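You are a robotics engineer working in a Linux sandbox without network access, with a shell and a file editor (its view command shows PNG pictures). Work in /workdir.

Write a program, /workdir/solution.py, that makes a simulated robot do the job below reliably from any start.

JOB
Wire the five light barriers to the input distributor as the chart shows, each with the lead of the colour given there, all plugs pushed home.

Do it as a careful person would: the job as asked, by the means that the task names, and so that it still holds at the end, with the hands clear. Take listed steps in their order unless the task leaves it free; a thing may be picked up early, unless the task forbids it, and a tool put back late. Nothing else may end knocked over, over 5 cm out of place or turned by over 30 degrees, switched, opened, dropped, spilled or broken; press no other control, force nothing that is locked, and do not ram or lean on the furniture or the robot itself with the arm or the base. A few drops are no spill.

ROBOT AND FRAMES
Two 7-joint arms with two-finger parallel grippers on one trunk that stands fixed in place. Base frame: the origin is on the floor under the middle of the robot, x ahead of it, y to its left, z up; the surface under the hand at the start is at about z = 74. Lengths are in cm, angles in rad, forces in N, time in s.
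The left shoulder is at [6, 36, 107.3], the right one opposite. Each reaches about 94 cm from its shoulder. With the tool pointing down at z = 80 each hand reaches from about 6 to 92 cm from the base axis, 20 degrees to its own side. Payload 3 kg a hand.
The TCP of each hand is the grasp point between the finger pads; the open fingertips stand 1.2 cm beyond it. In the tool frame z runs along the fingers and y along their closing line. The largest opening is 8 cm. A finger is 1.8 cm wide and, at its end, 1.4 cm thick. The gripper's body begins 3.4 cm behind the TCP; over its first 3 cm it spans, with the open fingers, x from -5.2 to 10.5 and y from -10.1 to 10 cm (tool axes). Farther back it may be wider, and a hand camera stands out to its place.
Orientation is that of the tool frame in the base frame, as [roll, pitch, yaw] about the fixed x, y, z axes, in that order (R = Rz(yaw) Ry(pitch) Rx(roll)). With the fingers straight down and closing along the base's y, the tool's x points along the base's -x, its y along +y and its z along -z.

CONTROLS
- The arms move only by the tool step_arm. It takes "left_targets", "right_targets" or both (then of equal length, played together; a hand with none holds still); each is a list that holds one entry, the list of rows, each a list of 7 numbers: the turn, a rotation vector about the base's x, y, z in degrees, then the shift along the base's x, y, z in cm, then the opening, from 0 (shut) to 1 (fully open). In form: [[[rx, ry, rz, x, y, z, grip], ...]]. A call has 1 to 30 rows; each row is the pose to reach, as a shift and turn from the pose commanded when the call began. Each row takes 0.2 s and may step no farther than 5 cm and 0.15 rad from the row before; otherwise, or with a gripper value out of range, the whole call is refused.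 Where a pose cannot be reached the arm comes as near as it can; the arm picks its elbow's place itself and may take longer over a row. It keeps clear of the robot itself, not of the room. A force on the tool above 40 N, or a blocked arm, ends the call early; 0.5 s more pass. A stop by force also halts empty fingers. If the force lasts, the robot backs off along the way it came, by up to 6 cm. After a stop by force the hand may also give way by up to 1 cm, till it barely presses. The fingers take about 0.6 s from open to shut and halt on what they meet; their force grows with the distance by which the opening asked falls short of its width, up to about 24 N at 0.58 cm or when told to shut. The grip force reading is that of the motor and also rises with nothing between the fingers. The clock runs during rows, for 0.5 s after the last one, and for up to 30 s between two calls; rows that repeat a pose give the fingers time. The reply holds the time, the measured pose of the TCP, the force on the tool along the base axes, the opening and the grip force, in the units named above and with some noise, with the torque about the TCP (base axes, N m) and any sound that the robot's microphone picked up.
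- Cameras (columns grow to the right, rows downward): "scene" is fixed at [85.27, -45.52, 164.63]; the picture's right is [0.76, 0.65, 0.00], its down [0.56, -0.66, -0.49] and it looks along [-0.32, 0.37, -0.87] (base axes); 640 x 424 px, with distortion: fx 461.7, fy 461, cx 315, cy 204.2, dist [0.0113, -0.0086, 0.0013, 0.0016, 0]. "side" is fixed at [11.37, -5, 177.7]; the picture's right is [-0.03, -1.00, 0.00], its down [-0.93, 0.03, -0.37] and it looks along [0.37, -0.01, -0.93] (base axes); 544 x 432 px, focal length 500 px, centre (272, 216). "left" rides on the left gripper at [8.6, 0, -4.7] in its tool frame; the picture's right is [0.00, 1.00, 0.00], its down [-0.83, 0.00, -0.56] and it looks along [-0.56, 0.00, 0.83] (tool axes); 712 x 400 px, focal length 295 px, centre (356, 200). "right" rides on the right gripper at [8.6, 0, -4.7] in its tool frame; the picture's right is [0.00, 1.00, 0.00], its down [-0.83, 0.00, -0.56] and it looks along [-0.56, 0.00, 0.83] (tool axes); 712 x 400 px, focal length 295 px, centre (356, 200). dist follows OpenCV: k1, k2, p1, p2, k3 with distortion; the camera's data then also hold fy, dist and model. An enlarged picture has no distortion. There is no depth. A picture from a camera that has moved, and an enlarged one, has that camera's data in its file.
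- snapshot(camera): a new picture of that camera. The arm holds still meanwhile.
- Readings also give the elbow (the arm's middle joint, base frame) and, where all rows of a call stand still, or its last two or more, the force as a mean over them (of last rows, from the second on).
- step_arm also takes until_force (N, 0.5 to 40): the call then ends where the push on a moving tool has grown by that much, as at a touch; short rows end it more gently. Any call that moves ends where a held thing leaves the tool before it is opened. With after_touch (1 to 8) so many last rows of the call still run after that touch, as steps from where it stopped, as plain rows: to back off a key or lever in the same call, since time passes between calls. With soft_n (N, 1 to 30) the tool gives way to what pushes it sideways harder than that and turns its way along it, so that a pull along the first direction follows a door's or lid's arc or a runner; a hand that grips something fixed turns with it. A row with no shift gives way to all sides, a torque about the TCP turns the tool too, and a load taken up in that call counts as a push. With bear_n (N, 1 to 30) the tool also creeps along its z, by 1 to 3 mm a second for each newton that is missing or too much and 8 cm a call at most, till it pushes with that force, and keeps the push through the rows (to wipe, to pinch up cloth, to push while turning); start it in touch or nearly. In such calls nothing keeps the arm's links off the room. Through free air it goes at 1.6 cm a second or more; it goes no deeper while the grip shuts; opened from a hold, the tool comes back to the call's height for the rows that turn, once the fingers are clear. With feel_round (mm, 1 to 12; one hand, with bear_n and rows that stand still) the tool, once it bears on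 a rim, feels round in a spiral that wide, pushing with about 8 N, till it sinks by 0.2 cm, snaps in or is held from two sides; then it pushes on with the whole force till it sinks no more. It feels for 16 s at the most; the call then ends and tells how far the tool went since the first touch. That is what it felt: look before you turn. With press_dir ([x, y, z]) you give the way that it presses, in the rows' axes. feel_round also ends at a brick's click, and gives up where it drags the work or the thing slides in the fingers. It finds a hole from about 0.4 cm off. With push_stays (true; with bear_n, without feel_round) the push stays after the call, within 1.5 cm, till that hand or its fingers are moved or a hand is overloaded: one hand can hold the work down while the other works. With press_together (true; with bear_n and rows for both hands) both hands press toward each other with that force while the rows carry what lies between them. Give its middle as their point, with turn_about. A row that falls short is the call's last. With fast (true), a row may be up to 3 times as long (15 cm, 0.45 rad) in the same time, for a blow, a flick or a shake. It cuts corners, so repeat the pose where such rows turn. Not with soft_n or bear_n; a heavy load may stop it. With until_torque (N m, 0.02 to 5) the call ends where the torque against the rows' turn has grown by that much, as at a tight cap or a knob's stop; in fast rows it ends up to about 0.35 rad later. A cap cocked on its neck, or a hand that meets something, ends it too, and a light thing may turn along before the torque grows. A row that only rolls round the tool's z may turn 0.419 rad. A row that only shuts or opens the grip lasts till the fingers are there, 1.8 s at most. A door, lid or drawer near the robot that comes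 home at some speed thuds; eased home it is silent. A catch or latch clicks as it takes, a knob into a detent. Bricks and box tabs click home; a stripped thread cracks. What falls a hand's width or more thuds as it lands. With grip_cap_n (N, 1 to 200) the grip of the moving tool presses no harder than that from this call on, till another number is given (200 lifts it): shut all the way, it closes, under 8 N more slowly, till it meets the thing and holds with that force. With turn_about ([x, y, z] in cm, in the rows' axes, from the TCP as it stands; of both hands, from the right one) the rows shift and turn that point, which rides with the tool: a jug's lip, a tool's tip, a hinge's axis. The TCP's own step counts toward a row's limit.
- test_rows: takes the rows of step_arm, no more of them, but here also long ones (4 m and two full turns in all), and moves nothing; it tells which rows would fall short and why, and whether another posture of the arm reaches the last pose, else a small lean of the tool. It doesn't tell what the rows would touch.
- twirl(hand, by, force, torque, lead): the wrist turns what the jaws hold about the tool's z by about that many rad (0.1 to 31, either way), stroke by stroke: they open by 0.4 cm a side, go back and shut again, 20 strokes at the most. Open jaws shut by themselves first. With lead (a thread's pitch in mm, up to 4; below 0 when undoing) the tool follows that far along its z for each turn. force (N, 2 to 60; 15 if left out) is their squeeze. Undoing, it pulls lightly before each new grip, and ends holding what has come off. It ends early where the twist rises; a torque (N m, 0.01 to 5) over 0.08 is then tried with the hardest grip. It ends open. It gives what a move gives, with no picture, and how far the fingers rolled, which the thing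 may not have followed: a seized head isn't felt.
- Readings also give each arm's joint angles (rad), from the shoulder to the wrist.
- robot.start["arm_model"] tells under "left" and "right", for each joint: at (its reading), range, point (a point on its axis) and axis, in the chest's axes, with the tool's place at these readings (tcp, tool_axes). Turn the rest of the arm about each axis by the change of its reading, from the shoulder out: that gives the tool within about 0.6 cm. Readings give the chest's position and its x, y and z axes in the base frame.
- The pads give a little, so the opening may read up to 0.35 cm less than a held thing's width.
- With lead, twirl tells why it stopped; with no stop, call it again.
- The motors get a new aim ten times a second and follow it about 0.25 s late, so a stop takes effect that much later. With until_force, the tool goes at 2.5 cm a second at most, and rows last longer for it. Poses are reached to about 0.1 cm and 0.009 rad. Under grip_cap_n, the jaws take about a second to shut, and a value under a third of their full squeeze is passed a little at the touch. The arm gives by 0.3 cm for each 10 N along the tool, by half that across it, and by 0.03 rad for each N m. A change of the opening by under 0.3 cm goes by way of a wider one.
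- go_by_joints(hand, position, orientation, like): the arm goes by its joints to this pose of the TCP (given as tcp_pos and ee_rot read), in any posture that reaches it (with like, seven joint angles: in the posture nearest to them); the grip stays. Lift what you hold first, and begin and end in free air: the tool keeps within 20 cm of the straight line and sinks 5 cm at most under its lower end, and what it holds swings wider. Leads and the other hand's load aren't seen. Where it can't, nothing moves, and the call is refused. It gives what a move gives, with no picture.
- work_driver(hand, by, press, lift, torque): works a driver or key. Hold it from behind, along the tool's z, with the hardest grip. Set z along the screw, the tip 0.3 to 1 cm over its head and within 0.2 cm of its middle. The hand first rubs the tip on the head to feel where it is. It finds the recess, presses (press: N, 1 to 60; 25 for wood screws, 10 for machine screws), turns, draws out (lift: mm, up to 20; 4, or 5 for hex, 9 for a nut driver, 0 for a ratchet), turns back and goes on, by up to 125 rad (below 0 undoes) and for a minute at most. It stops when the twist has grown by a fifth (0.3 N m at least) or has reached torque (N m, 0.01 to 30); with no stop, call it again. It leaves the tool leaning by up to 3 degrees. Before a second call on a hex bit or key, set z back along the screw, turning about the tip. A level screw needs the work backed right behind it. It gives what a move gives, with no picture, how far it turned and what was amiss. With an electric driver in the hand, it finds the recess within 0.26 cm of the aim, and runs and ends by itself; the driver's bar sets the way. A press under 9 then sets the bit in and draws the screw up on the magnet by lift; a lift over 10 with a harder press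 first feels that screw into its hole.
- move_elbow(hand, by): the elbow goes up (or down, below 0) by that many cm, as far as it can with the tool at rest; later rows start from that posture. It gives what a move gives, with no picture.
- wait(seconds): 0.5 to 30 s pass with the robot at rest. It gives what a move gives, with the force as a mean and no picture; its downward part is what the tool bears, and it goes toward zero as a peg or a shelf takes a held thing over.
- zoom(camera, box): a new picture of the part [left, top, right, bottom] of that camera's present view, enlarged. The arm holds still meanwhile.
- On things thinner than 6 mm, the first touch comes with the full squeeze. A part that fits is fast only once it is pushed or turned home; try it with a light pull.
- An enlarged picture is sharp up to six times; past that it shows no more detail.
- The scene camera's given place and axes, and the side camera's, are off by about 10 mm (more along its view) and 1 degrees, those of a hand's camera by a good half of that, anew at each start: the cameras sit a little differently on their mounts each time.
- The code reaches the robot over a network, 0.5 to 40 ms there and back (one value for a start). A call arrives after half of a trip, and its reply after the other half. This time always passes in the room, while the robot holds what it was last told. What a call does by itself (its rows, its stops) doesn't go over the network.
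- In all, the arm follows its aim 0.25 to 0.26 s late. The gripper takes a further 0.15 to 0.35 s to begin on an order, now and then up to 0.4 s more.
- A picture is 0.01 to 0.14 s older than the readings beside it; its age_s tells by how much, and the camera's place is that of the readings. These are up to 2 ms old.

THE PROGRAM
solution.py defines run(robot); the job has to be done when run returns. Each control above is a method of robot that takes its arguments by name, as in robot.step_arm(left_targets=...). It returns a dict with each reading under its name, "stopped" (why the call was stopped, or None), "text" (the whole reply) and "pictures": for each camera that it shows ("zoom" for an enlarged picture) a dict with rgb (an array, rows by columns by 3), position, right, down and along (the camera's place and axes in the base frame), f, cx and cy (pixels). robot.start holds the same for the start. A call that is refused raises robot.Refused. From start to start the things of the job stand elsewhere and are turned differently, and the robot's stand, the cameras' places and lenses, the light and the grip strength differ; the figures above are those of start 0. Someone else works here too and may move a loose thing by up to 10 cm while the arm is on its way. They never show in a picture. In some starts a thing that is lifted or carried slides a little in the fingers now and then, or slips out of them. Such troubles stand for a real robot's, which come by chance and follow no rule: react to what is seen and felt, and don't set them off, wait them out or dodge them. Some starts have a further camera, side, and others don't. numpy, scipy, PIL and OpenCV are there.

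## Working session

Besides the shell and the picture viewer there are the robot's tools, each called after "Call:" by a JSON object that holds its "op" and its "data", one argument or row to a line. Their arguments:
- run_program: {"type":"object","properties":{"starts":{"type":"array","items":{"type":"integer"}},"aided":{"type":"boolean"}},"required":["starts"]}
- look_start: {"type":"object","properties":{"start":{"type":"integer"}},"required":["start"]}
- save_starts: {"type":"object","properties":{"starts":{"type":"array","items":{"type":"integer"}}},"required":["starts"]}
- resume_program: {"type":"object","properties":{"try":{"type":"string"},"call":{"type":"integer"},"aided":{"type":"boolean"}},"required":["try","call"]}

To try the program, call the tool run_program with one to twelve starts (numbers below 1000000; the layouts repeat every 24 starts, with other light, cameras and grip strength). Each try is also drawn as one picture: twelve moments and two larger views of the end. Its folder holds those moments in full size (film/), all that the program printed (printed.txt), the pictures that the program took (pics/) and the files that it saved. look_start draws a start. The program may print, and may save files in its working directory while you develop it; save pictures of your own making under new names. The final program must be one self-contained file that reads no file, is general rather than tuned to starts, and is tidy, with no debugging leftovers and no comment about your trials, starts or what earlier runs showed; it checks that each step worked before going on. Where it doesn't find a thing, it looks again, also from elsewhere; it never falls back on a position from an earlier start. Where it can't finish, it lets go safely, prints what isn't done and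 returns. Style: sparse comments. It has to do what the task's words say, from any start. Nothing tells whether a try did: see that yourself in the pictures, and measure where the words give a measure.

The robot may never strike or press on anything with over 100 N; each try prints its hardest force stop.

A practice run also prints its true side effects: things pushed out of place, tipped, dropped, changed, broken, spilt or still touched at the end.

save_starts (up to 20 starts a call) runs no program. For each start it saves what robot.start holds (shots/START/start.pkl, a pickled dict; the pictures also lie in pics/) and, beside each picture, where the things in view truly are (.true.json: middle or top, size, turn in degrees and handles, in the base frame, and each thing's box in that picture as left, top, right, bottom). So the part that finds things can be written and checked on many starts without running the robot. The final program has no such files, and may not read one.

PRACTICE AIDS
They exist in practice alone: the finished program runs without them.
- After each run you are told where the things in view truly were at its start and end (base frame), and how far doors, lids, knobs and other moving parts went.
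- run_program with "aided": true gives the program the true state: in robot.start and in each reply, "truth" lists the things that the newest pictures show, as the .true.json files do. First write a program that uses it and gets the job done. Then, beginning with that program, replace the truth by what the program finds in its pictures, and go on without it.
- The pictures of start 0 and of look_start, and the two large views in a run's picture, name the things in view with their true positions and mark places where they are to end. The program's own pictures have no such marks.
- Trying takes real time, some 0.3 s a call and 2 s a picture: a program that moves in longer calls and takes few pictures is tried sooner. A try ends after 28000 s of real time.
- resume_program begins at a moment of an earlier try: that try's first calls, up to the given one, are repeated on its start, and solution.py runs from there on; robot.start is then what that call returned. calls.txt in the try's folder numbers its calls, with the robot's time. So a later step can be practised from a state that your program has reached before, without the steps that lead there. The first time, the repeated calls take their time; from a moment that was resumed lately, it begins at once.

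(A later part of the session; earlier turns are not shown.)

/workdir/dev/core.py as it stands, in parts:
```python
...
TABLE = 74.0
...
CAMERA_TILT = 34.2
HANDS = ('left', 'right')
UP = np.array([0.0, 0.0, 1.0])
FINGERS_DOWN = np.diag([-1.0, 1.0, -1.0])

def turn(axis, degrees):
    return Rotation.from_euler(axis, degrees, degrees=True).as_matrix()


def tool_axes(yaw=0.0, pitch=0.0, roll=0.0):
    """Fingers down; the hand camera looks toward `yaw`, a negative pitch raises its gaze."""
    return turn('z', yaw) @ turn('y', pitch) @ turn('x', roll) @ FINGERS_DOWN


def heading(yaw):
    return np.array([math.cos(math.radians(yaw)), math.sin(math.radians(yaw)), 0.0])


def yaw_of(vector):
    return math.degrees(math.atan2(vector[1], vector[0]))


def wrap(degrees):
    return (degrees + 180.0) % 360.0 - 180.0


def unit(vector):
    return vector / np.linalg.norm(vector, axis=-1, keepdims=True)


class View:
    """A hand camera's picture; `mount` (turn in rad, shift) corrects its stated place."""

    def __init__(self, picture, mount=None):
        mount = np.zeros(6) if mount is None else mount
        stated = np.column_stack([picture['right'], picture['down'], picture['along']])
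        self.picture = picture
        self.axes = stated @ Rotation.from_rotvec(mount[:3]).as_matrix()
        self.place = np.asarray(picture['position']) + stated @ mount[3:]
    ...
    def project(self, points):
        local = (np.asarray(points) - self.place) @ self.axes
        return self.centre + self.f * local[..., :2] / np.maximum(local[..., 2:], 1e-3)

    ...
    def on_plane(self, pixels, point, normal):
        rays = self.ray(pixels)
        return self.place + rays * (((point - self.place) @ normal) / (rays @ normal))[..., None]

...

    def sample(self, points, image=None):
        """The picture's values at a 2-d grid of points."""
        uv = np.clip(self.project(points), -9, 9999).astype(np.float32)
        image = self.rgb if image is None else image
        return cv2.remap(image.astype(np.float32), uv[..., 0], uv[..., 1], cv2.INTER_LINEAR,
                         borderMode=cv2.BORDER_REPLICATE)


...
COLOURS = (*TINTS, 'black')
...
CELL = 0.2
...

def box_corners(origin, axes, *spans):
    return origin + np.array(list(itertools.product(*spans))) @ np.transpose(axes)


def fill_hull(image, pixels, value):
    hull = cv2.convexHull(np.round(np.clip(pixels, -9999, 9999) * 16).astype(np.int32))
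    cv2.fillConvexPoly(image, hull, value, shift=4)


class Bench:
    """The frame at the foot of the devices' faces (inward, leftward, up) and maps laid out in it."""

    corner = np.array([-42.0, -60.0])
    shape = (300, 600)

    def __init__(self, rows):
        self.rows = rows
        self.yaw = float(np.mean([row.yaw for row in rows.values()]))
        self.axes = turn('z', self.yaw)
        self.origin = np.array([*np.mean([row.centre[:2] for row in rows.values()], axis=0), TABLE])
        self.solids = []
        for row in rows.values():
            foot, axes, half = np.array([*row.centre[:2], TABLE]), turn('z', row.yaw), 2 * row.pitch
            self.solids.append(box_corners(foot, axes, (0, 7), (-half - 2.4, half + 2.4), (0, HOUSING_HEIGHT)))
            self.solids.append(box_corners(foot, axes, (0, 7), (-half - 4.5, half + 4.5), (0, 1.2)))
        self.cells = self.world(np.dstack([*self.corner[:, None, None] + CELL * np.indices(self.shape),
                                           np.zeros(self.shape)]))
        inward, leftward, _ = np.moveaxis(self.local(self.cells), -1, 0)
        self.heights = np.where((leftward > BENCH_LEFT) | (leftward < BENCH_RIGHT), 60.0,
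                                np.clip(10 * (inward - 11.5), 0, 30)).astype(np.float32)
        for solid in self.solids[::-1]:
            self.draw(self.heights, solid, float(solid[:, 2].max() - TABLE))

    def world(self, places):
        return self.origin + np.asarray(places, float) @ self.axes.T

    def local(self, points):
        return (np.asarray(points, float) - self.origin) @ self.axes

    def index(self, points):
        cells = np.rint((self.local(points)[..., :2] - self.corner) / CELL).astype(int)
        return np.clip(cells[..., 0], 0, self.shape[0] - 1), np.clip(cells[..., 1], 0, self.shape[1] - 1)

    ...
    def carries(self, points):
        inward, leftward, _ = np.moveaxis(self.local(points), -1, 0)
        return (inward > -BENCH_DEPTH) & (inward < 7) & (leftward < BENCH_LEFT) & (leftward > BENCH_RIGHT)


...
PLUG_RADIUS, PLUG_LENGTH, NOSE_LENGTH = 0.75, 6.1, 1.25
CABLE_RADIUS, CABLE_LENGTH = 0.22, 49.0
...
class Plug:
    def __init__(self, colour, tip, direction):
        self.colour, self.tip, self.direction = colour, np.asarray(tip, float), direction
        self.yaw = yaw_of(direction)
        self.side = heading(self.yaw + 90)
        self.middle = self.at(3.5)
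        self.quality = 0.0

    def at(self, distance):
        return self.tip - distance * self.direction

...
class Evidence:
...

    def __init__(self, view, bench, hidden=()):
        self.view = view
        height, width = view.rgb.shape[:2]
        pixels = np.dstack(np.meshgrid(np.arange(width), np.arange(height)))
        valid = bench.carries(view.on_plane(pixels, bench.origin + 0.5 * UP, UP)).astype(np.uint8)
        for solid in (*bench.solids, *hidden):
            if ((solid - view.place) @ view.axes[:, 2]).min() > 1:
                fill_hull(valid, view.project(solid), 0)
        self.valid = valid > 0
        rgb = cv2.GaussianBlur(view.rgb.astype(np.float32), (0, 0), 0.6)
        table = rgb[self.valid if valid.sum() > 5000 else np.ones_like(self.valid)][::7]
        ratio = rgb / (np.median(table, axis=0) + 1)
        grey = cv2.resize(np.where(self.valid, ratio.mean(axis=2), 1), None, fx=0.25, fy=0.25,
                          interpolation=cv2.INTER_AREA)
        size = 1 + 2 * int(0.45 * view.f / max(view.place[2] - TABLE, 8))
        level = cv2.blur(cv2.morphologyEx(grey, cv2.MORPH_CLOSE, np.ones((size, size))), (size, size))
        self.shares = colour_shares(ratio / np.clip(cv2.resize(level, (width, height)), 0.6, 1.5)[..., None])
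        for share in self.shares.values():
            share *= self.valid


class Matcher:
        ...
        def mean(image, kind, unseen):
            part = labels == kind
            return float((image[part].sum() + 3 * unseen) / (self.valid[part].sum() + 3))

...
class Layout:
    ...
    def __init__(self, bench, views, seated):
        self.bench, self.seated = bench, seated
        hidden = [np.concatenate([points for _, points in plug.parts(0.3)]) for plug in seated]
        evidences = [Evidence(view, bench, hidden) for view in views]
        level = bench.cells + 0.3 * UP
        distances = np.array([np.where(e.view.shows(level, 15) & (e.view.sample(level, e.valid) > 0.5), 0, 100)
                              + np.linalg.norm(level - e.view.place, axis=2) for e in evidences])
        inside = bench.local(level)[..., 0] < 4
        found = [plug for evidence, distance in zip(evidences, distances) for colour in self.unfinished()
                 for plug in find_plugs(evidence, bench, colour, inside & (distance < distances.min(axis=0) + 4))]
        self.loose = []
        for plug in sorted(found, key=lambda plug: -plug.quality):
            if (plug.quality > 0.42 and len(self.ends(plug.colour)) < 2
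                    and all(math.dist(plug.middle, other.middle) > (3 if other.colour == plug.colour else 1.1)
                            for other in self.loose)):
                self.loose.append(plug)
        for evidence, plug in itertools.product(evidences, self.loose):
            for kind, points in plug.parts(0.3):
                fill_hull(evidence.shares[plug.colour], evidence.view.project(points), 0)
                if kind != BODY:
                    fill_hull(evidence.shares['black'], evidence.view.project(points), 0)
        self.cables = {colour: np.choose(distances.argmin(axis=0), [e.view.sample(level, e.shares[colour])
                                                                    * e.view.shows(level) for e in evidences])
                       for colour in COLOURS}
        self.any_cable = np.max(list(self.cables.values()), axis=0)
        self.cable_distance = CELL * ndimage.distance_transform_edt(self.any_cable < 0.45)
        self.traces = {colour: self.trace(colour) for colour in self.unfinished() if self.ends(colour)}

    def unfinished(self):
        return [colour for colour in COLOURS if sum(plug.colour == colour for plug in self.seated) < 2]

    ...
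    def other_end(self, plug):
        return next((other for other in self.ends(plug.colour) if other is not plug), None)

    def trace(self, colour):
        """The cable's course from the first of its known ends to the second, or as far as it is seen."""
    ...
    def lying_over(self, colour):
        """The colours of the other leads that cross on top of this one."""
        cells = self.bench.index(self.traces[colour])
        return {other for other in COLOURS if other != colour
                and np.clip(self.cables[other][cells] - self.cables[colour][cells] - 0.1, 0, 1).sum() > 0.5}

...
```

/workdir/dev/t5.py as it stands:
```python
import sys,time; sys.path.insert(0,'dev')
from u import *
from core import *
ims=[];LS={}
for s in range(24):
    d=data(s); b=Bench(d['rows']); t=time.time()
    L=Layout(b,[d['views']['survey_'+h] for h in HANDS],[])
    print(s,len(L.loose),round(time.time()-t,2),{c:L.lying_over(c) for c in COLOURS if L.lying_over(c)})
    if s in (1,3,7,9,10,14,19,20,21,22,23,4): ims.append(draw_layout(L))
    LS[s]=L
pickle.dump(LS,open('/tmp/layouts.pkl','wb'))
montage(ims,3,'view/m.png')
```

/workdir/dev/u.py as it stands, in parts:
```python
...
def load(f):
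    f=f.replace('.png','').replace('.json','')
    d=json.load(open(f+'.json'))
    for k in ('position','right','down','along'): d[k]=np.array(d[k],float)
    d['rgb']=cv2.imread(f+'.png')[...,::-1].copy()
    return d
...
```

```bash
cd /workdir; python3 - <<'E'
s=open('src/a_head.py').read()
s=s.replace('''HANDS = ('left', 'right')
''','''HANDS = ('left', 'right')
SIDE = {'left': 1, 'right': -1}
''')
s=s.replace('''def tool_axes(yaw=0.0, pitch=0.0, roll=0.0):
    """Fingers down; the hand camera looks toward `yaw`, a negative pitch raises its gaze."""
    return turn('z', yaw) @ turn('y', pitch) @ turn('x', roll) @ FINGERS_DOWN


def heading(yaw):
    return np.array([math.cos(math.radians(yaw)), math.sin(math.radians(yaw)), 0.0])


def yaw_of(vector):
    return math.degrees(math.atan2(vector[1], vector[0]))
''','''def tool_axes(angles):
    """Fingers down, turned by (yaw, pitch, roll): the camera looks toward yaw, pitch lowers its gaze."""
    return turn('ZYX', angles) @ FINGERS_DOWN


def heading(yaw):
    return np.stack([np.cos(np.radians(yaw)), np.sin(np.radians(yaw)), np.zeros(np.shape(yaw))], axis=-1)


def yaw_of(vector):
    return np.degrees(np.arctan2(vector[..., 1], vector[..., 0]))


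def flat_distance(a, b):
    return np.linalg.norm((np.asarray(a) - b)[..., :2], axis=-1)


def beyond(value, limit):
    return np.maximum(value - limit, 0)


def combinations(*values):
    return np.array(list(itertools.product(*values)), float)
''')
s=s.replace('''class View:''','''class Pose:
    def __init__(self, place, yaw=0.0, pitch=0.0, roll=0.0):
        self.place, self.angles = np.array(place, float), np.array([yaw, pitch, roll], float)
        self.axes = tool_axes(self.angles)

    def shifted(self, shift):
        return Pose(self.place + shift, *self.angles)

    def raised_to(self, height):
        return Pose([*self.place[:2], TABLE + height], *self.angles)


class View:''')
open('src/a_head.py','w').write(s)

s=open('src/d_bench.py').read()
s=s.replace("np.array(list(itertools.product(*spans)))","combinations(*spans)")
s=s.replace("(0, 7), (-half - 4.5, half + 4.5), (0, 1.2)","(-0.6, 7), (-half - 4.5, half + 4.5), (0, 1.2)")
open('src/d_bench.py','w').write(s)

s=open('src/e_plugs.py').read()
s=s.replace('''        self.yaw = yaw_of(direction)
        self.side = heading(self.yaw + 90)
''','''        self.yaw = math.degrees(math.atan2(direction[1], direction[0]))
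        self.side = np.array([-direction[1], direction[0], 0]) / math.hypot(direction[0], direction[1])
''')
s=s.replace('''    def __init__(self, view, bench, hidden=()):
        self.view = view
        height, width = view.rgb.shape[:2]
        pixels = np.dstack(np.meshgrid(np.arange(width), np.arange(height)))
        valid = bench.carries(view.on_plane(pixels, bench.origin + 0.5 * UP, UP)).astype(np.uint8)
        for solid in (*bench.solids, *hidden):
            if ((solid - view.place) @ view.axes[:, 2]).min() > 1:
                fill_hull(valid, view.project(solid), 0)
        self.valid = valid > 0
        rgb = cv2.GaussianBlur(view.rgb.astype(np.float32), (0, 0), 0.6)
        table = rgb[self.valid if valid.sum() > 5000 else np.ones_like(self.valid)][::7]
        ratio = rgb / (np.median(table, axis=0) + 1)
        grey = cv2.resize(np.where(self.valid, ratio.mean(axis=2), 1), None, fx=0.25, fy=0.25,
                          interpolation=cv2.INTER_AREA)
''','''    def __init__(self, view, bench, hidden=(), only_table=True):
        self.view = view
        height, width = view.rgb.shape[:2]
        pixels = np.dstack(np.meshgrid(np.arange(width), np.arange(height)))
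        clear = ~view.covered_by(hidden)
        table = clear & ~view.covered_by(bench.solids) & bench.carries(view.on_plane(pixels, bench.origin + 0.5 * UP, UP))
        self.valid = table if only_table else clear
        rgb = cv2.GaussianBlur(view.rgb.astype(np.float32), (0, 0), 0.6)
        ratio = rgb / (np.median(rgb[table if table.sum() > 5000 else clear][::7], axis=0) + 1)
        grey = cv2.resize(np.where(table, ratio.mean(axis=2), 1), None, fx=0.25, fy=0.25,
                          interpolation=cv2.INTER_AREA)
''')
open('src/e_plugs.py','w').write(s)

s=open('src/d_bench.py').read()
i=s.index('def box_corners'); j=s.index('class Bench')
helpers=s[i:j]; s=s[:i]+s[j:]
open('src/d_bench.py','w').write(s)
s=open('src/a_head.py').read()
s=s.replace('class Pose:',helpers+'class Pose:')
s=s.replace('''    def sample(self''','''    def covered_by(self, solids):
        mask = np.zeros(self.rgb.shape[:2], np.uint8)
        for corners in solids:
            if ((corners - self.place) @ self.axes[:, 2]).min() > 1:
                fill_hull(mask, self.project(corners), 1)
        return mask > 0

    def sample(self''')
open('src/a_head.py','w').write(s)

s=open('src/f_layout.py').read()
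s=s.replace('''        self.cable_distance = CELL * ndimage.distance_transform_edt(self.any_cable < 0.45)
        self.traces = {colour: self.trace(colour) for colour in self.unfinished() if self.ends(colour)}
''','''        self.traces = {colour: self.trace(colour) for colour in COLOURS if self.ends(colour)}
        # Shadows pass for black, so away from its course only deep black counts as that cable.
        off_course = np.ones(bench.shape, bool)
        off_course[bench.index(self.traces.get('black', np.empty((0, 3))))] = False
        self.cables['black'] *= (self.cables['black'] > 0.85) | (ndimage.distance_transform_edt(off_course) < 2.5)
        self.any_cable = np.max(list(self.cables.values()), axis=0)
        self.cable_distance = CELL * ndimage.distance_transform_edt(self.any_cable < 0.4)
''')
s=s.replace("inside = bench.local(level)[..., 0] < 4","inside = bench.local(level)[..., 0] < 4")
s=s.replace('''        return {other for other in COLOURS if other != colour
''','''        return {other for other in self.unfinished() if other != colour
''')
open('src/f_layout.py','w').write(s)
E
cat > src/g_grasps.py <<'E'


# ---------------------------------------------------------------- grasps

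FINGER_END, FINGER_THICKNESS, FINGER_HALF_WIDTH = 1.2, 1.4, 0.9
SHOULDERS = {hand: np.array([6.0, 36.0 * SIDE[hand], 107.3]) for hand in HANDS}
# The undersides of gripper body, bracket and camera, and a finger from its pad outward (tool axes).
BODY_POINTS = np.vstack([combinations((-2.2, -0.8, 0.8, 2.2), np.linspace(-10.4, 10.4, 19), [-3.4]),
                         combinations((-3.4, 3.4), np.linspace(-10.4, 10.4, 15), [-4.5]),
                         combinations((-5.5, -4.4, 5), (-2.2, 0, 2.2), [-4.5]),
                         combinations((6.4, 7.9, 9.4, 10.8), (-2.5, -0.8, 0.8, 2.5), [-3.3])])
FINGER_POINTS = np.vstack([combinations((-FINGER_HALF_WIDTH, 0, FINGER_HALF_WIDTH), (0, 0.7, FINGER_THICKNESS),
                                        [FINGER_END]), combinations((-1.1, 1.1), (0.5, 2.2), [-1.0])])


def arm_strain(hand, places, angles):
    """Zero for an easy pose, more as the wrist twists, infinite out of reach; also the yaw to go by."""
    wrist = places - 21 * tool_axes(angles)[..., 2] - SHOULDERS[hand]
    bearing = yaw_of(wrist)
    twist = wrap(SIDE[hand] * (angles[..., 0] - bearing) + 45) - 45
    within = (np.linalg.norm(wrist, axis=-1) < 79.2) & (twist < 124) & (twist > -195)
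    strain = 0.06 * beyond(twist, 110) + 0.02 * beyond(-twist, 90)
    return np.where(within, strain, np.inf), bearing + SIDE[hand] * twist


def clearances(bench, heights, places, angles, openings):
    """How far the gripper's body and its fingers stay above what is under them."""
    axes = np.swapaxes(tool_axes(angles), 1, 2)
    finger = FINGER_POINTS + 0.5 * np.multiply.outer(openings, [0, 1, 0])[:, None]
    heights = cv2.dilate(heights, np.ones((3, 3), np.uint8))
    gaps = []
    for points in (BODY_POINTS[None], np.concatenate([finger, finger * [1, -1, 1]], axis=1)):
        points = places[:, None] + points @ axes
        gaps.append((points[..., 2] - TABLE - heights[bench.index(points)]).min(axis=1))
    return gaps


def seating_pose(tip, direction, socket):
    """The hand's pose that puts a plug, held with that tip and direction (tool axes), in place of `socket`."""
    pitch = math.degrees(math.atan2(-direction[2], -direction[0]))
    yaw = socket.yaw - math.degrees(math.asin(direction[1]))
    return Pose(socket.tip - tool_axes([yaw, pitch, 0]) @ tip, yaw, pitch)


class Grasp:
    """How a hand takes a plug, or a piece of cable: where along it, how far off square and how deep."""

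    def __init__(self, hand, plug, along, skew, pitch, roll, depth, opening, cost, on_cable=False):
        self.hand, self.plug, self.along, self.opening = hand, plug, along, opening
        self.skew, self.pitch, self.roll, self.depth = skew, pitch, roll, depth
        self.cost, self.on_cable = cost, on_cable

    def pose(self, plug=None):
        plug = plug or self.plug
        angles = np.array([plug.yaw + self.skew, self.pitch, self.roll])
        place = plug.at(self.along) - self.depth * tool_axes(angles)[:, 2]
        return Pose(place, arm_strain(self.hand, place, angles)[1], self.pitch, self.roll)

    def held(self):
        """The plug's tip and direction in tool axes once the fingers have squared it."""
        direction = tool_axes([0, self.pitch, self.roll]).T @ heading(0 if abs(self.skew) < 90 else 180)
        return self.depth * UP + self.along * direction, direction


def grasp_costs(layout, heights, hand, colour, points, yaws, options, radius):
    """Costs and openings for taking a round thing at these points, with options of skew, pitch, roll and depth."""
    skew, pitch, roll, depth = options.T
    angles = np.column_stack([yaws + skew, pitch, roll])
    axes = tool_axes(angles)
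    places = points - depth[:, None] * axes[..., 2]
    slant = np.radians(np.abs(wrap(2 * skew) / 2))
    openings = 2 * radius / np.cos(slant) + 2 * FINGER_HALF_WIDTH * np.tan(slant) + 0.9
    body, fingers = clearances(layout.bench, heights, places, angles, openings)
    lengthwise = np.array([-1.05, -0.7, -0.35, 0, 0.35, 0.7, 1.05])[:, None, None] * heading(angles[:, 0])
    across = np.linspace(-1, 1, 25)[:, None] * (openings / 2 + FINGER_THICKNESS + 0.1)
    swept = layout.bench.index(points + lengthwise[:, None] + across[..., None] * heading(angles[:, 0] + 90))
    others = np.max([share for other, share in layout.cables.items() if other != colour], axis=0)
    beside = (layout.any_cable if radius == PLUG_RADIUS else others)[swept].max(axis=(0, 1))
    on_top = others[swept][:, 11:14].min(axis=1).max(axis=0)
    costs = (arm_strain(hand, places, angles)[0] + 2.3 * slant + 0.04 * np.abs(pitch) + 0.06 * np.abs(roll)
             + 1.5 * beyond(0.6, body) + np.where(fingers < 0.46, 5, 0.5) * beyond(beside, 0.2))
    return np.where((body > 0.2) & (fingers > 0.02) & (on_top < 0.4), costs, np.inf), openings


def plug_grasp(layout, hand, plug, socket=None):
    """The hand's best grasp of the plug, fit for seating it if a socket is given; None if there is none."""
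    if socket:
        pitches = [pitch for pitch in (4, 0, -5, -9, -13, -16)
                   if arm_strain(hand, socket.middle, np.array([socket.yaw, pitch, 0])) [0] < np.inf]
        options = combinations((3.0, 3.35, 3.7, 4.1), (0, -10, 10, -20, 20, -32, 32), pitches[:4], (0, -4, 4, -8, 8),
                               (0.55, 0.75, 0.95))
    else:
        options = combinations((1.9, 2.7, 3.5, 4.3), (0, -20, 20, -40, 40, 180, 160, -160, 140, -140),
                               (0, -12, 12, 24), (0, -6, 6), (0.55, 0.75, 0.95))
    if not len(options):
        return None
    costs, openings = grasp_costs(layout, layout.heights(plug), hand, plug.colour, plug.at(options[:, :1]), plug.yaw,
                                  options[:, 1:], PLUG_RADIUS)
    costs += 0.7 * np.abs(options[:, 0] - 3.7) + 2.5 * (options[:, 4] - 0.55)
    best = costs.argmin()
    return Grasp(hand, plug, *options[best], openings[best], costs[best]) if costs[best] < np.inf else None


def cable_grasp(layout, hand, plug):
    """The hand's best grasp of the plug's cable and the length of cable up to it, or None."""
    course = layout.traces[plug.colour]
    course = course if layout.ends(plug.colour)[0] is plug else course[::-1]
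    course = ndimage.uniform_filter1d(course, 5, axis=0, mode='nearest') + CABLE_RADIUS * UP
    lengths = np.concatenate([[0], np.cumsum(np.linalg.norm(np.diff(course, axis=0), axis=1))])
    seen = ndimage.minimum_filter1d(layout.cables[plug.colour][layout.bench.index(course)], 9) > 0.3
    spare = 14 if layout.other_end(plug) in layout.seated else 3
    spots = np.nonzero(seen & (lengths > 3) & (lengths < min(lengths[-1] - 2, CABLE_LENGTH - spare)))[0][::6]
    if not len(spots):
        return None
    options = combinations(spots, (0, -25, 25, -50, 50, 180, 155, -155, 130, -130), [0], [0], [1.03])
    spots = options[:, 0].astype(int)
    yaws = yaw_of(course[np.maximum(spots - 5, 0)] - course[np.minimum(spots + 5, len(course) - 1)])
    costs, openings = grasp_costs(layout, layout.heights(None), hand, plug.colour, course[spots], yaws,
                                  options[:, 1:], CABLE_RADIUS + 0.2)
    costs += 0.06 * np.abs(lengths[spots] - 12)
    best = costs.argmin()
    if costs[best] == np.inf:
        return None
    piece = Plug(plug.colour, course[spots[best]], heading(yaws[best]))
    return Grasp(hand, piece, 0, *options[best, 1:], openings[best], costs[best], on_cable=True), lengths[spots[best]]
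E
cat > src/h_plans.py <<'E'


# ---------------------------------------------------------------- plans

def leash_reach(length, height):
    """How far off, along the table, a cable held at that height begins to drag its plug."""
    sag = 16.0
    return length - np.sqrt(height ** 2 + 2 * sag * height) + sag * np.arccosh(1 + height / sag)


def crampedness(bench, points):
    """By how many cm a plug there is too near the devices for the gripper."""
    inward, leftward, _ = np.moveaxis(bench.local(points), -1, 0)
    return np.minimum(beyond(inward, -13.0), beyond(31.0, np.abs(leftward)))


def resting_costs(layout, plug, points, yaws, hand):
    """How bad these places are for the plug to lie, to be taken up by that hand."""
    inward, leftward, _ = np.moveaxis(layout.bench.local(points), -1, 0)
    costs = (crampedness(layout.bench, points) + 0.3 * beyond(inward, -16.0) + beyond(-inward, 24.0)
             + 0.04 * beyond(28.0, np.abs(leftward)) + beyond(np.abs(leftward), 38.0)
             + 0.4 * beyond(3.0, layout.cable_distance[layout.bench.index(points)]))
    for other in layout.loose:
        if other.colour != plug.colour:
            costs = costs + 1.2 * beyond(6.0, flat_distance(points, other.middle))
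    angles = np.column_stack([yaws, np.zeros((len(yaws), 2))])
    return costs + np.minimum(arm_strain(hand, points, angles)[0], 4)


def spots_for(bench, hand, heights):
    """Places over the table on the hand's side, as (inward, leftward, height)."""
    return combinations(np.arange(-27, -12, 1.5), SIDE[hand] * np.arange(-8, 41, 2), heights)


def plan_tow(layout, grasp, plug, length, taker):
    """Two places for the hand, between which it drags the plug into the open, and where that then lies."""
    bench, hand = layout.bench, grasp.hand
    spots = spots_for(bench, hand, (4, 8, 13, 20, 28, 36))
    ends, heights = bench.world(spots), spots[:, 2]
    reach, distance = leash_reach(length, heights), flat_distance(ends, plug.middle)
    toward = unit((plug.middle - ends) * [1, 1, 0])
    rests = ends * [1, 1, 0] + reach[:, None] * toward + plug.middle[2] * UP
    angles = np.tile(grasp.pose().angles, (len(ends), 1))
    costs = (resting_costs(layout, plug, rests, yaw_of(toward), taker) + arm_strain(hand, ends, angles * [0, 1, 1])[0]
             + (0.08 if layout.lying_over(plug.colour) or layout.seated else 0.03) * heights + 0.03 * (distance - reach))
    anchor = layout.other_end(plug)
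    if anchor in layout.seated:
        spare = CABLE_LENGTH - length - np.linalg.norm(ends - anchor.at(PLUG_LENGTH), axis=1)
        costs[spare < 1] = np.inf
    costs[(distance < reach + 5) | (heights ** 2 + 32 * heights > length ** 2)] = np.inf
    best = costs.argmin()
    if costs[best] == np.inf:
        return None
    start = ends[best] + (distance[best] - reach[best] + 2) * toward[best]
    return start, ends[best], Plug(plug.colour, rests[best] + 3.5 * toward[best], toward[best])


def plan_laying(layout, grasp, anchor, taker):
    """The pose in which to put the held plug down, within its cable's reach from the other end."""
    bench, hand = layout.bench, grasp.hand
    spots = spots_for(bench, hand, [PLUG_RADIUS])
    turns = np.repeat(bench.yaw + SIDE[taker] * np.array([0, 30, 60, 90]), len(spots))
    points = np.tile(bench.world(spots), (4, 1))
    costs = resting_costs(layout, grasp.plug, points, turns, taker)
    if anchor is not None:
        tails, boot = points - 6 * heading(turns), anchor.at(PLUG_LENGTH + 3)
        distance = flat_distance(tails, boot)
        costs += 0.08 * beyond(38, distance) + 3 * beyond(distance, 39) + 0.012 * np.abs(wrap(yaw_of(tails - boot) - turns))
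        for other in layout.loose:
            if other.colour != grasp.plug.colour:
                share = np.clip(((other.middle - boot) * (tails - boot)).sum(axis=1) / (distance ** 2 + 1), 0, 1)
                costs += 0.5 * beyond(3.5, flat_distance(boot + share[:, None] * (tails - boot), other.middle))
    squared = 0 if abs(grasp.skew) < 90 else 180
    angles = np.column_stack([turns + squared, np.full((len(turns), 2), [grasp.pitch, grasp.roll])])
    places = points - (grasp.depth + 0.1) * tool_axes(angles)[..., 2]
    strain, yaws = arm_strain(hand, places, angles)
    body, fingers = clearances(bench, layout.heights(grasp.plug), places, angles, np.full(len(turns), 3.0))
    best = np.argmin(costs + np.minimum(strain, 100) + 50 * ((body < 0.3) | (fingers < 0.02)))
    return Pose(places[best], yaws[best], grasp.pitch, grasp.roll)


class Step:
    """One trip of a hand: it seats the plug that it takes, or lays it elsewhere, maybe towing the other end."""

    def __init__(self, cost, grasp, socket=None, tow=None, anchor=None, taker=None):
        self.cost, self.grasp, self.socket = cost, grasp, socket
        self.tow, self.anchor, self.taker = tow, anchor, taker
        self.key = (grasp.plug.colour, grasp.hand, 'seat' if socket else 'cable' if grasp.on_cable else 'lay')


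def possible_steps(layout, sockets):
    """The steps that could come next; `sockets[colour][hand]` is the seated plug that this hand owes."""
    bench, takers = layout.bench, {}
    for colour in layout.unfinished():
        plugs = sorted((plug for plug in layout.loose if plug.colour == colour), key=lambda plug: -plug.middle[1])
        hands = [hand for hand in HANDS if sockets[colour][hand] not in layout.seated]
        if len(plugs) == 1 and len(hands) == 2 and bench.local(plugs[0].middle)[1] < 0:
            hands.reverse()
        takers.update(zip(plugs, hands))
    seatings = {plug: plug_grasp(layout, hand, plug, sockets[plug.colour][hand]) for plug, hand in takers.items()}

    def any_grasp(plug):
        other = HANDS[takers[plug] == 'left']
        return plug_grasp(layout, takers[plug], plug) or plug_grasp(layout, other, plug)

    for plug, hand in takers.items():
        partner, over = layout.other_end(plug), layout.lying_over(plug.colour)
        inward, leftward, _ = bench.local(plug.middle)
        if seatings[plug]:
            socket = sockets[plug.colour][hand]
            cost = 10 + 0.12 * math.hypot(inward, 0.6 * leftward) + 1.5 * len(over) + 0.3 * seatings[plug].cost
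            if partner in layout.loose:
                away = partner.middle - socket.at(PLUG_LENGTH + 3)
                drag = beyond(np.linalg.norm(away), CABLE_LENGTH - 2)
                cost += 20 * (not seatings[partner]) + 0.15 * drag
                cost += 3 * min(drag, crampedness(bench, partner.middle - drag * unit(away)))
            yield Step(cost, seatings[plug], socket, anchor=partner, taker=hand)
            continue
        cost = 2 * len(over) + (0 if crampedness(bench, plug.middle) > 1 else 18 if over else 11)
        grasp = any_grasp(plug)
        if grasp:
            yield Step(cost + 0.5 * grasp.cost, grasp, anchor=partner, taker=hand)
        grasp = partner in layout.loose and any_grasp(partner)
        tow = grasp and plan_tow(layout, grasp, plug, CABLE_LENGTH + 2 * PLUG_LENGTH - 3.5 - grasp.along, hand)
        if tow:
            yield Step(cost + 1 + 0.5 * grasp.cost, grasp, tow=tow, anchor=tow[2], taker=takers[partner])
        for puller in HANDS:
            grasp, length = cable_grasp(layout, puller, plug) or (None, None)
            tow = grasp and plan_tow(layout, grasp, plug, length + PLUG_LENGTH - 3.5, hand)
            if tow:
                yield Step(cost + 5 + 0.5 * grasp.cost + crampedness(bench, tow[2].middle), grasp, tow=tow)
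E
dev/build.sh dev/e5.py; cat >> dev/u.py <<'E'
CHART={'yellow': (0, 1), 'green': (1, 3), 'blue': (2, 0), 'red': (3, 4), 'black': (4, 2)}
def sockets_of(b):
    import core
    rows=sorted(b.rows.values(),key=lambda r:-r.centre[1])
    return {c:{h:core.Plug(c,r.sockets[k]+1.25*r.inward,r.inward) for h,r,k in zip(core.HANDS,rows,ks)} for c,ks in CHART.items()}
def describe(L,st):
    g=st.grasp; b=L.bench; f=lambda p:'(%.0f %.0f %.0f)'%tuple(b.local(p))
    return '%.1f %s %s s%.1f k%.0f p%.0f r%.0f d%.2f c%.1f'%(st.cost,'/'.join(st.key),f(g.plug.middle),g.along,g.skew,g.pitch,g.roll,g.depth,g.cost)+(' tow %s>%s rest %s'%(f(st.tow[0]),f(st.tow[1]),f(st.tow[2].middle)) if st.tow else '')
E
sed -i 's/^    print(s,len(L.loose).*$//' dev/t5.py; python3 dev/t5.py; cat > dev/t6.py <<'E'
import sys,time; sys.path.insert(0,'dev')
from u import *
from core import *
LS=pickle.load(open('/tmp/layouts.pkl','rb'))
for s,L in LS.items():
    t=time.time(); S=sorted(possible_steps(L,sockets_of(L.bench)),key=lambda s:s.cost); t=time.time()-t
    st=S[0]; lay=''
    if not st.socket and not st.grasp.on_cable:
        p=plan_laying(L,st.grasp,st.anchor,st.taker); lay='lay %s %.0f'%(L.bench.local(p.place).round()[:2],p.angles[0])
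    print(s,'%.1fs'%t,'seats',sum(bool(x.socket) for x in S),describe(L,st),lay,{c[:3]:[o[:3] for o in L.lying_over(c)] for c in COLOURS if L.lying_over(c)})
E
python3 dev/t6.py
```

```text
0 1.2s seats 8 1.1 red/left/lay (-2 36 1) s3.5 k180 p0 r0 d0.55 c0.1 tow (-15 12 36)>(-27 38 36) rest (-13 7 1) lay [-24.  28.] -90 {'bla': ['yel']}
1 1.0s seats 9 1.1 green/left/lay (-7 34 1) s3.5 k0 p0 r0 d0.55 c0.1 tow (-18 11 36)>(-27 38 36) rest (-16 5 1) lay [-24.  36.] 60 {'red': ['yel']}
2 1.0s seats 9 1.1 green/left/lay (-6 33 1) s3.5 k0 p0 r0 d0.55 c0.1 tow (-16 10 36)>(-27 38 36) rest (-15 6 1) lay [-24.  32.] 60 {'red': ['bla'], 'yel': ['bla']}
3 1.3s seats 7 1.0 red/left/lay (-5 26 1) s3.5 k-160 p-12 r0 d0.75 c1.9 lay [-18.  20.] -90 {'bla': ['blu']}
4 0.9s seats 8 1.1 yellow/left/lay (-11 39 1) s3.5 k0 p0 r0 d0.55 c0.1 tow (-15 15 36)>(-27 40 36) rest (-12 9 1) lay [-24.  38.] 90 {'bla': ['blu']}
5 1.0s seats 9 3.1 green/left/lay (-6 31 1) s3.5 k0 p0 r0 d0.55 c0.1 tow (-22 24 13)>(-27 40 13) rest (-13 -7 1) lay [-20.  38.] 90 {'red': ['yel'], 'gre': ['red']}
6 1.3s seats 8 1.1 green/right/lay (-9 -37 1) s3.5 k0 p0 r0 d0.55 c0.1 tow (-20 -20 28)>(-27 -40 28) rest (-13 -3 1) lay [-18. -38.] -90 {'bla': ['blu']}
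7 1.2s seats 8 1.1 red/right/lay (-7 -39 1) s3.5 k0 p0 r0 d0.55 c0.1 tow (-15 -15 36)>(-27 -40 36) rest (-13 -9 1) lay [-15. -38.] -90 {'yel': ['blu'], 'gre': ['blu'], 'blu': ['bla']}
8 1.0s seats 8 1.1 red/left/lay (-6 35 1) s3.5 k0 p0 r0 d0.55 c0.1 tow (-15 11 36)>(-27 38 36) rest (-13 7 1) lay [-24.  30.] 90 {'gre': ['red']}
9 1.5s seats 7 1.1 green/right/lay (-4 -38 1) s3.5 k0 p0 r0 d0.55 c0.1 tow (-19 -14 36)>(-27 -34 36) rest (-14 -2 1) lay [-16. -30.] -90 {'yel': ['bla', 'red'], 'blu': ['bla']}
10 1.1s seats 8 1.5 red/left/lay (-4 26 1) s1.9 k-160 p-12 r0 d0.75 c3.0 lay [-24.  20.] -90 {'gre': ['red'], 'bla': ['blu']}
11 1.1s seats 8 1.1 red/right/lay (-8 -38 1) s3.5 k0 p0 r0 d0.55 c0.1 tow (-20 -15 36)>(-27 -38 36) rest (-17 -5 1) lay [-24. -38.] -90 {}
12 1.0s seats 9 3.1 green/right/lay (-6 -38 1) s3.5 k0 p0 r0 d0.55 c0.1 tow (-20 -20 28)>(-27 -40 28) rest (-13 -2 1) lay [-24. -36.] -90 {'gre': ['red']}
13 1.2s seats 8 0.9 green/right/lay (-9 -20 1) s3.5 k140 p0 r0 d0.55 c1.7 lay [-20.   6.] 120 {'red': ['gre'], 'yel': ['bla']}
14 1.4s seats 7 1.1 red/right/lay (-14 -26 1) s3.5 k180 p0 r0 d0.55 c0.1 tow (-19 -15 20)>(-27 -40 20) rest (-13 3 1) lay [-16. -38.] 90 {'yel': ['gre'], 'gre': ['yel']}
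15 1.1s seats 8 1.1 yellow/left/lay (-16 37 1) s3.5 k0 p0 r0 d0.55 c0.1 tow (-16 15 36)>(-27 40 36) rest (-13 9 1) lay [-19.  38.] 90 {'gre': ['yel'], 'bla': ['yel', 'red']}
16 1.1s seats 8 1.1 green/left/lay (-12 34 1) s3.5 k0 p0 r0 d0.55 c0.1 tow (-15 11 36)>(-27 40 36) rest (-14 8 1) lay [-15.  38.] 90 {'bla': ['gre', 'red']}
17 0.7s seats 10 12.4 green/left/seat (-8 31 1) s3.7 k0 p0 r0 d0.55 c0.0  {'red': ['gre'], 'yel': ['bla', 'gre'], 'bla': ['gre']}
18 0.9s seats 9 1.5 green/left/lay (-5 29 1) s3.5 k-160 p0 r0 d0.55 c0.9 tow (-17 5 36)>(-27 28 36) rest (-14 -4 1) lay [-24.  36.] -90 {'blu': ['bla']}
19 1.0s seats 8 1.4 green/left/lay (-6 24 1) s3.5 k-140 p-12 r0 d0.75 c2.7 lay [-24.  14.] -90 {'red': ['bla', 'yel'], 'bla': ['blu']}
20 1.4s seats 7 1.1 yellow/left/lay (-16 34 1) s3.5 k0 p0 r0 d0.55 c0.1 tow (-16 15 36)>(-27 40 36) rest (-13 9 1) lay [-16.  38.] 90 {'red': ['bla', 'gre'], 'gre': ['yel']}
21 1.1s seats 8 1.1 green/left/lay (-4 30 1) s3.5 k0 p0 r0 d0.55 c0.1 tow (-20 18 20)>(-27 40 20) rest (-13 -3 1) lay [-19.  32.] 90 {'red': ['gre'], 'blu': ['bla']}
22 0.9s seats 9 1.4 green/left/lay (-2 32 1) s2.7 k180 p0 r0 d0.55 c0.8 tow (-21 21 20)>(-27 40 20) rest (-13 -4 1) lay [-24.  32.] -90 {}
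23 1.2s seats 8 1.1 red/left/lay (-1 33 1) s3.5 k180 p0 r0 d0.55 c0.1 tow (-15 13 36)>(-27 40 36) rest (-13 9 1) lay [-24.  38.] -90 {'gre': ['red']}
```

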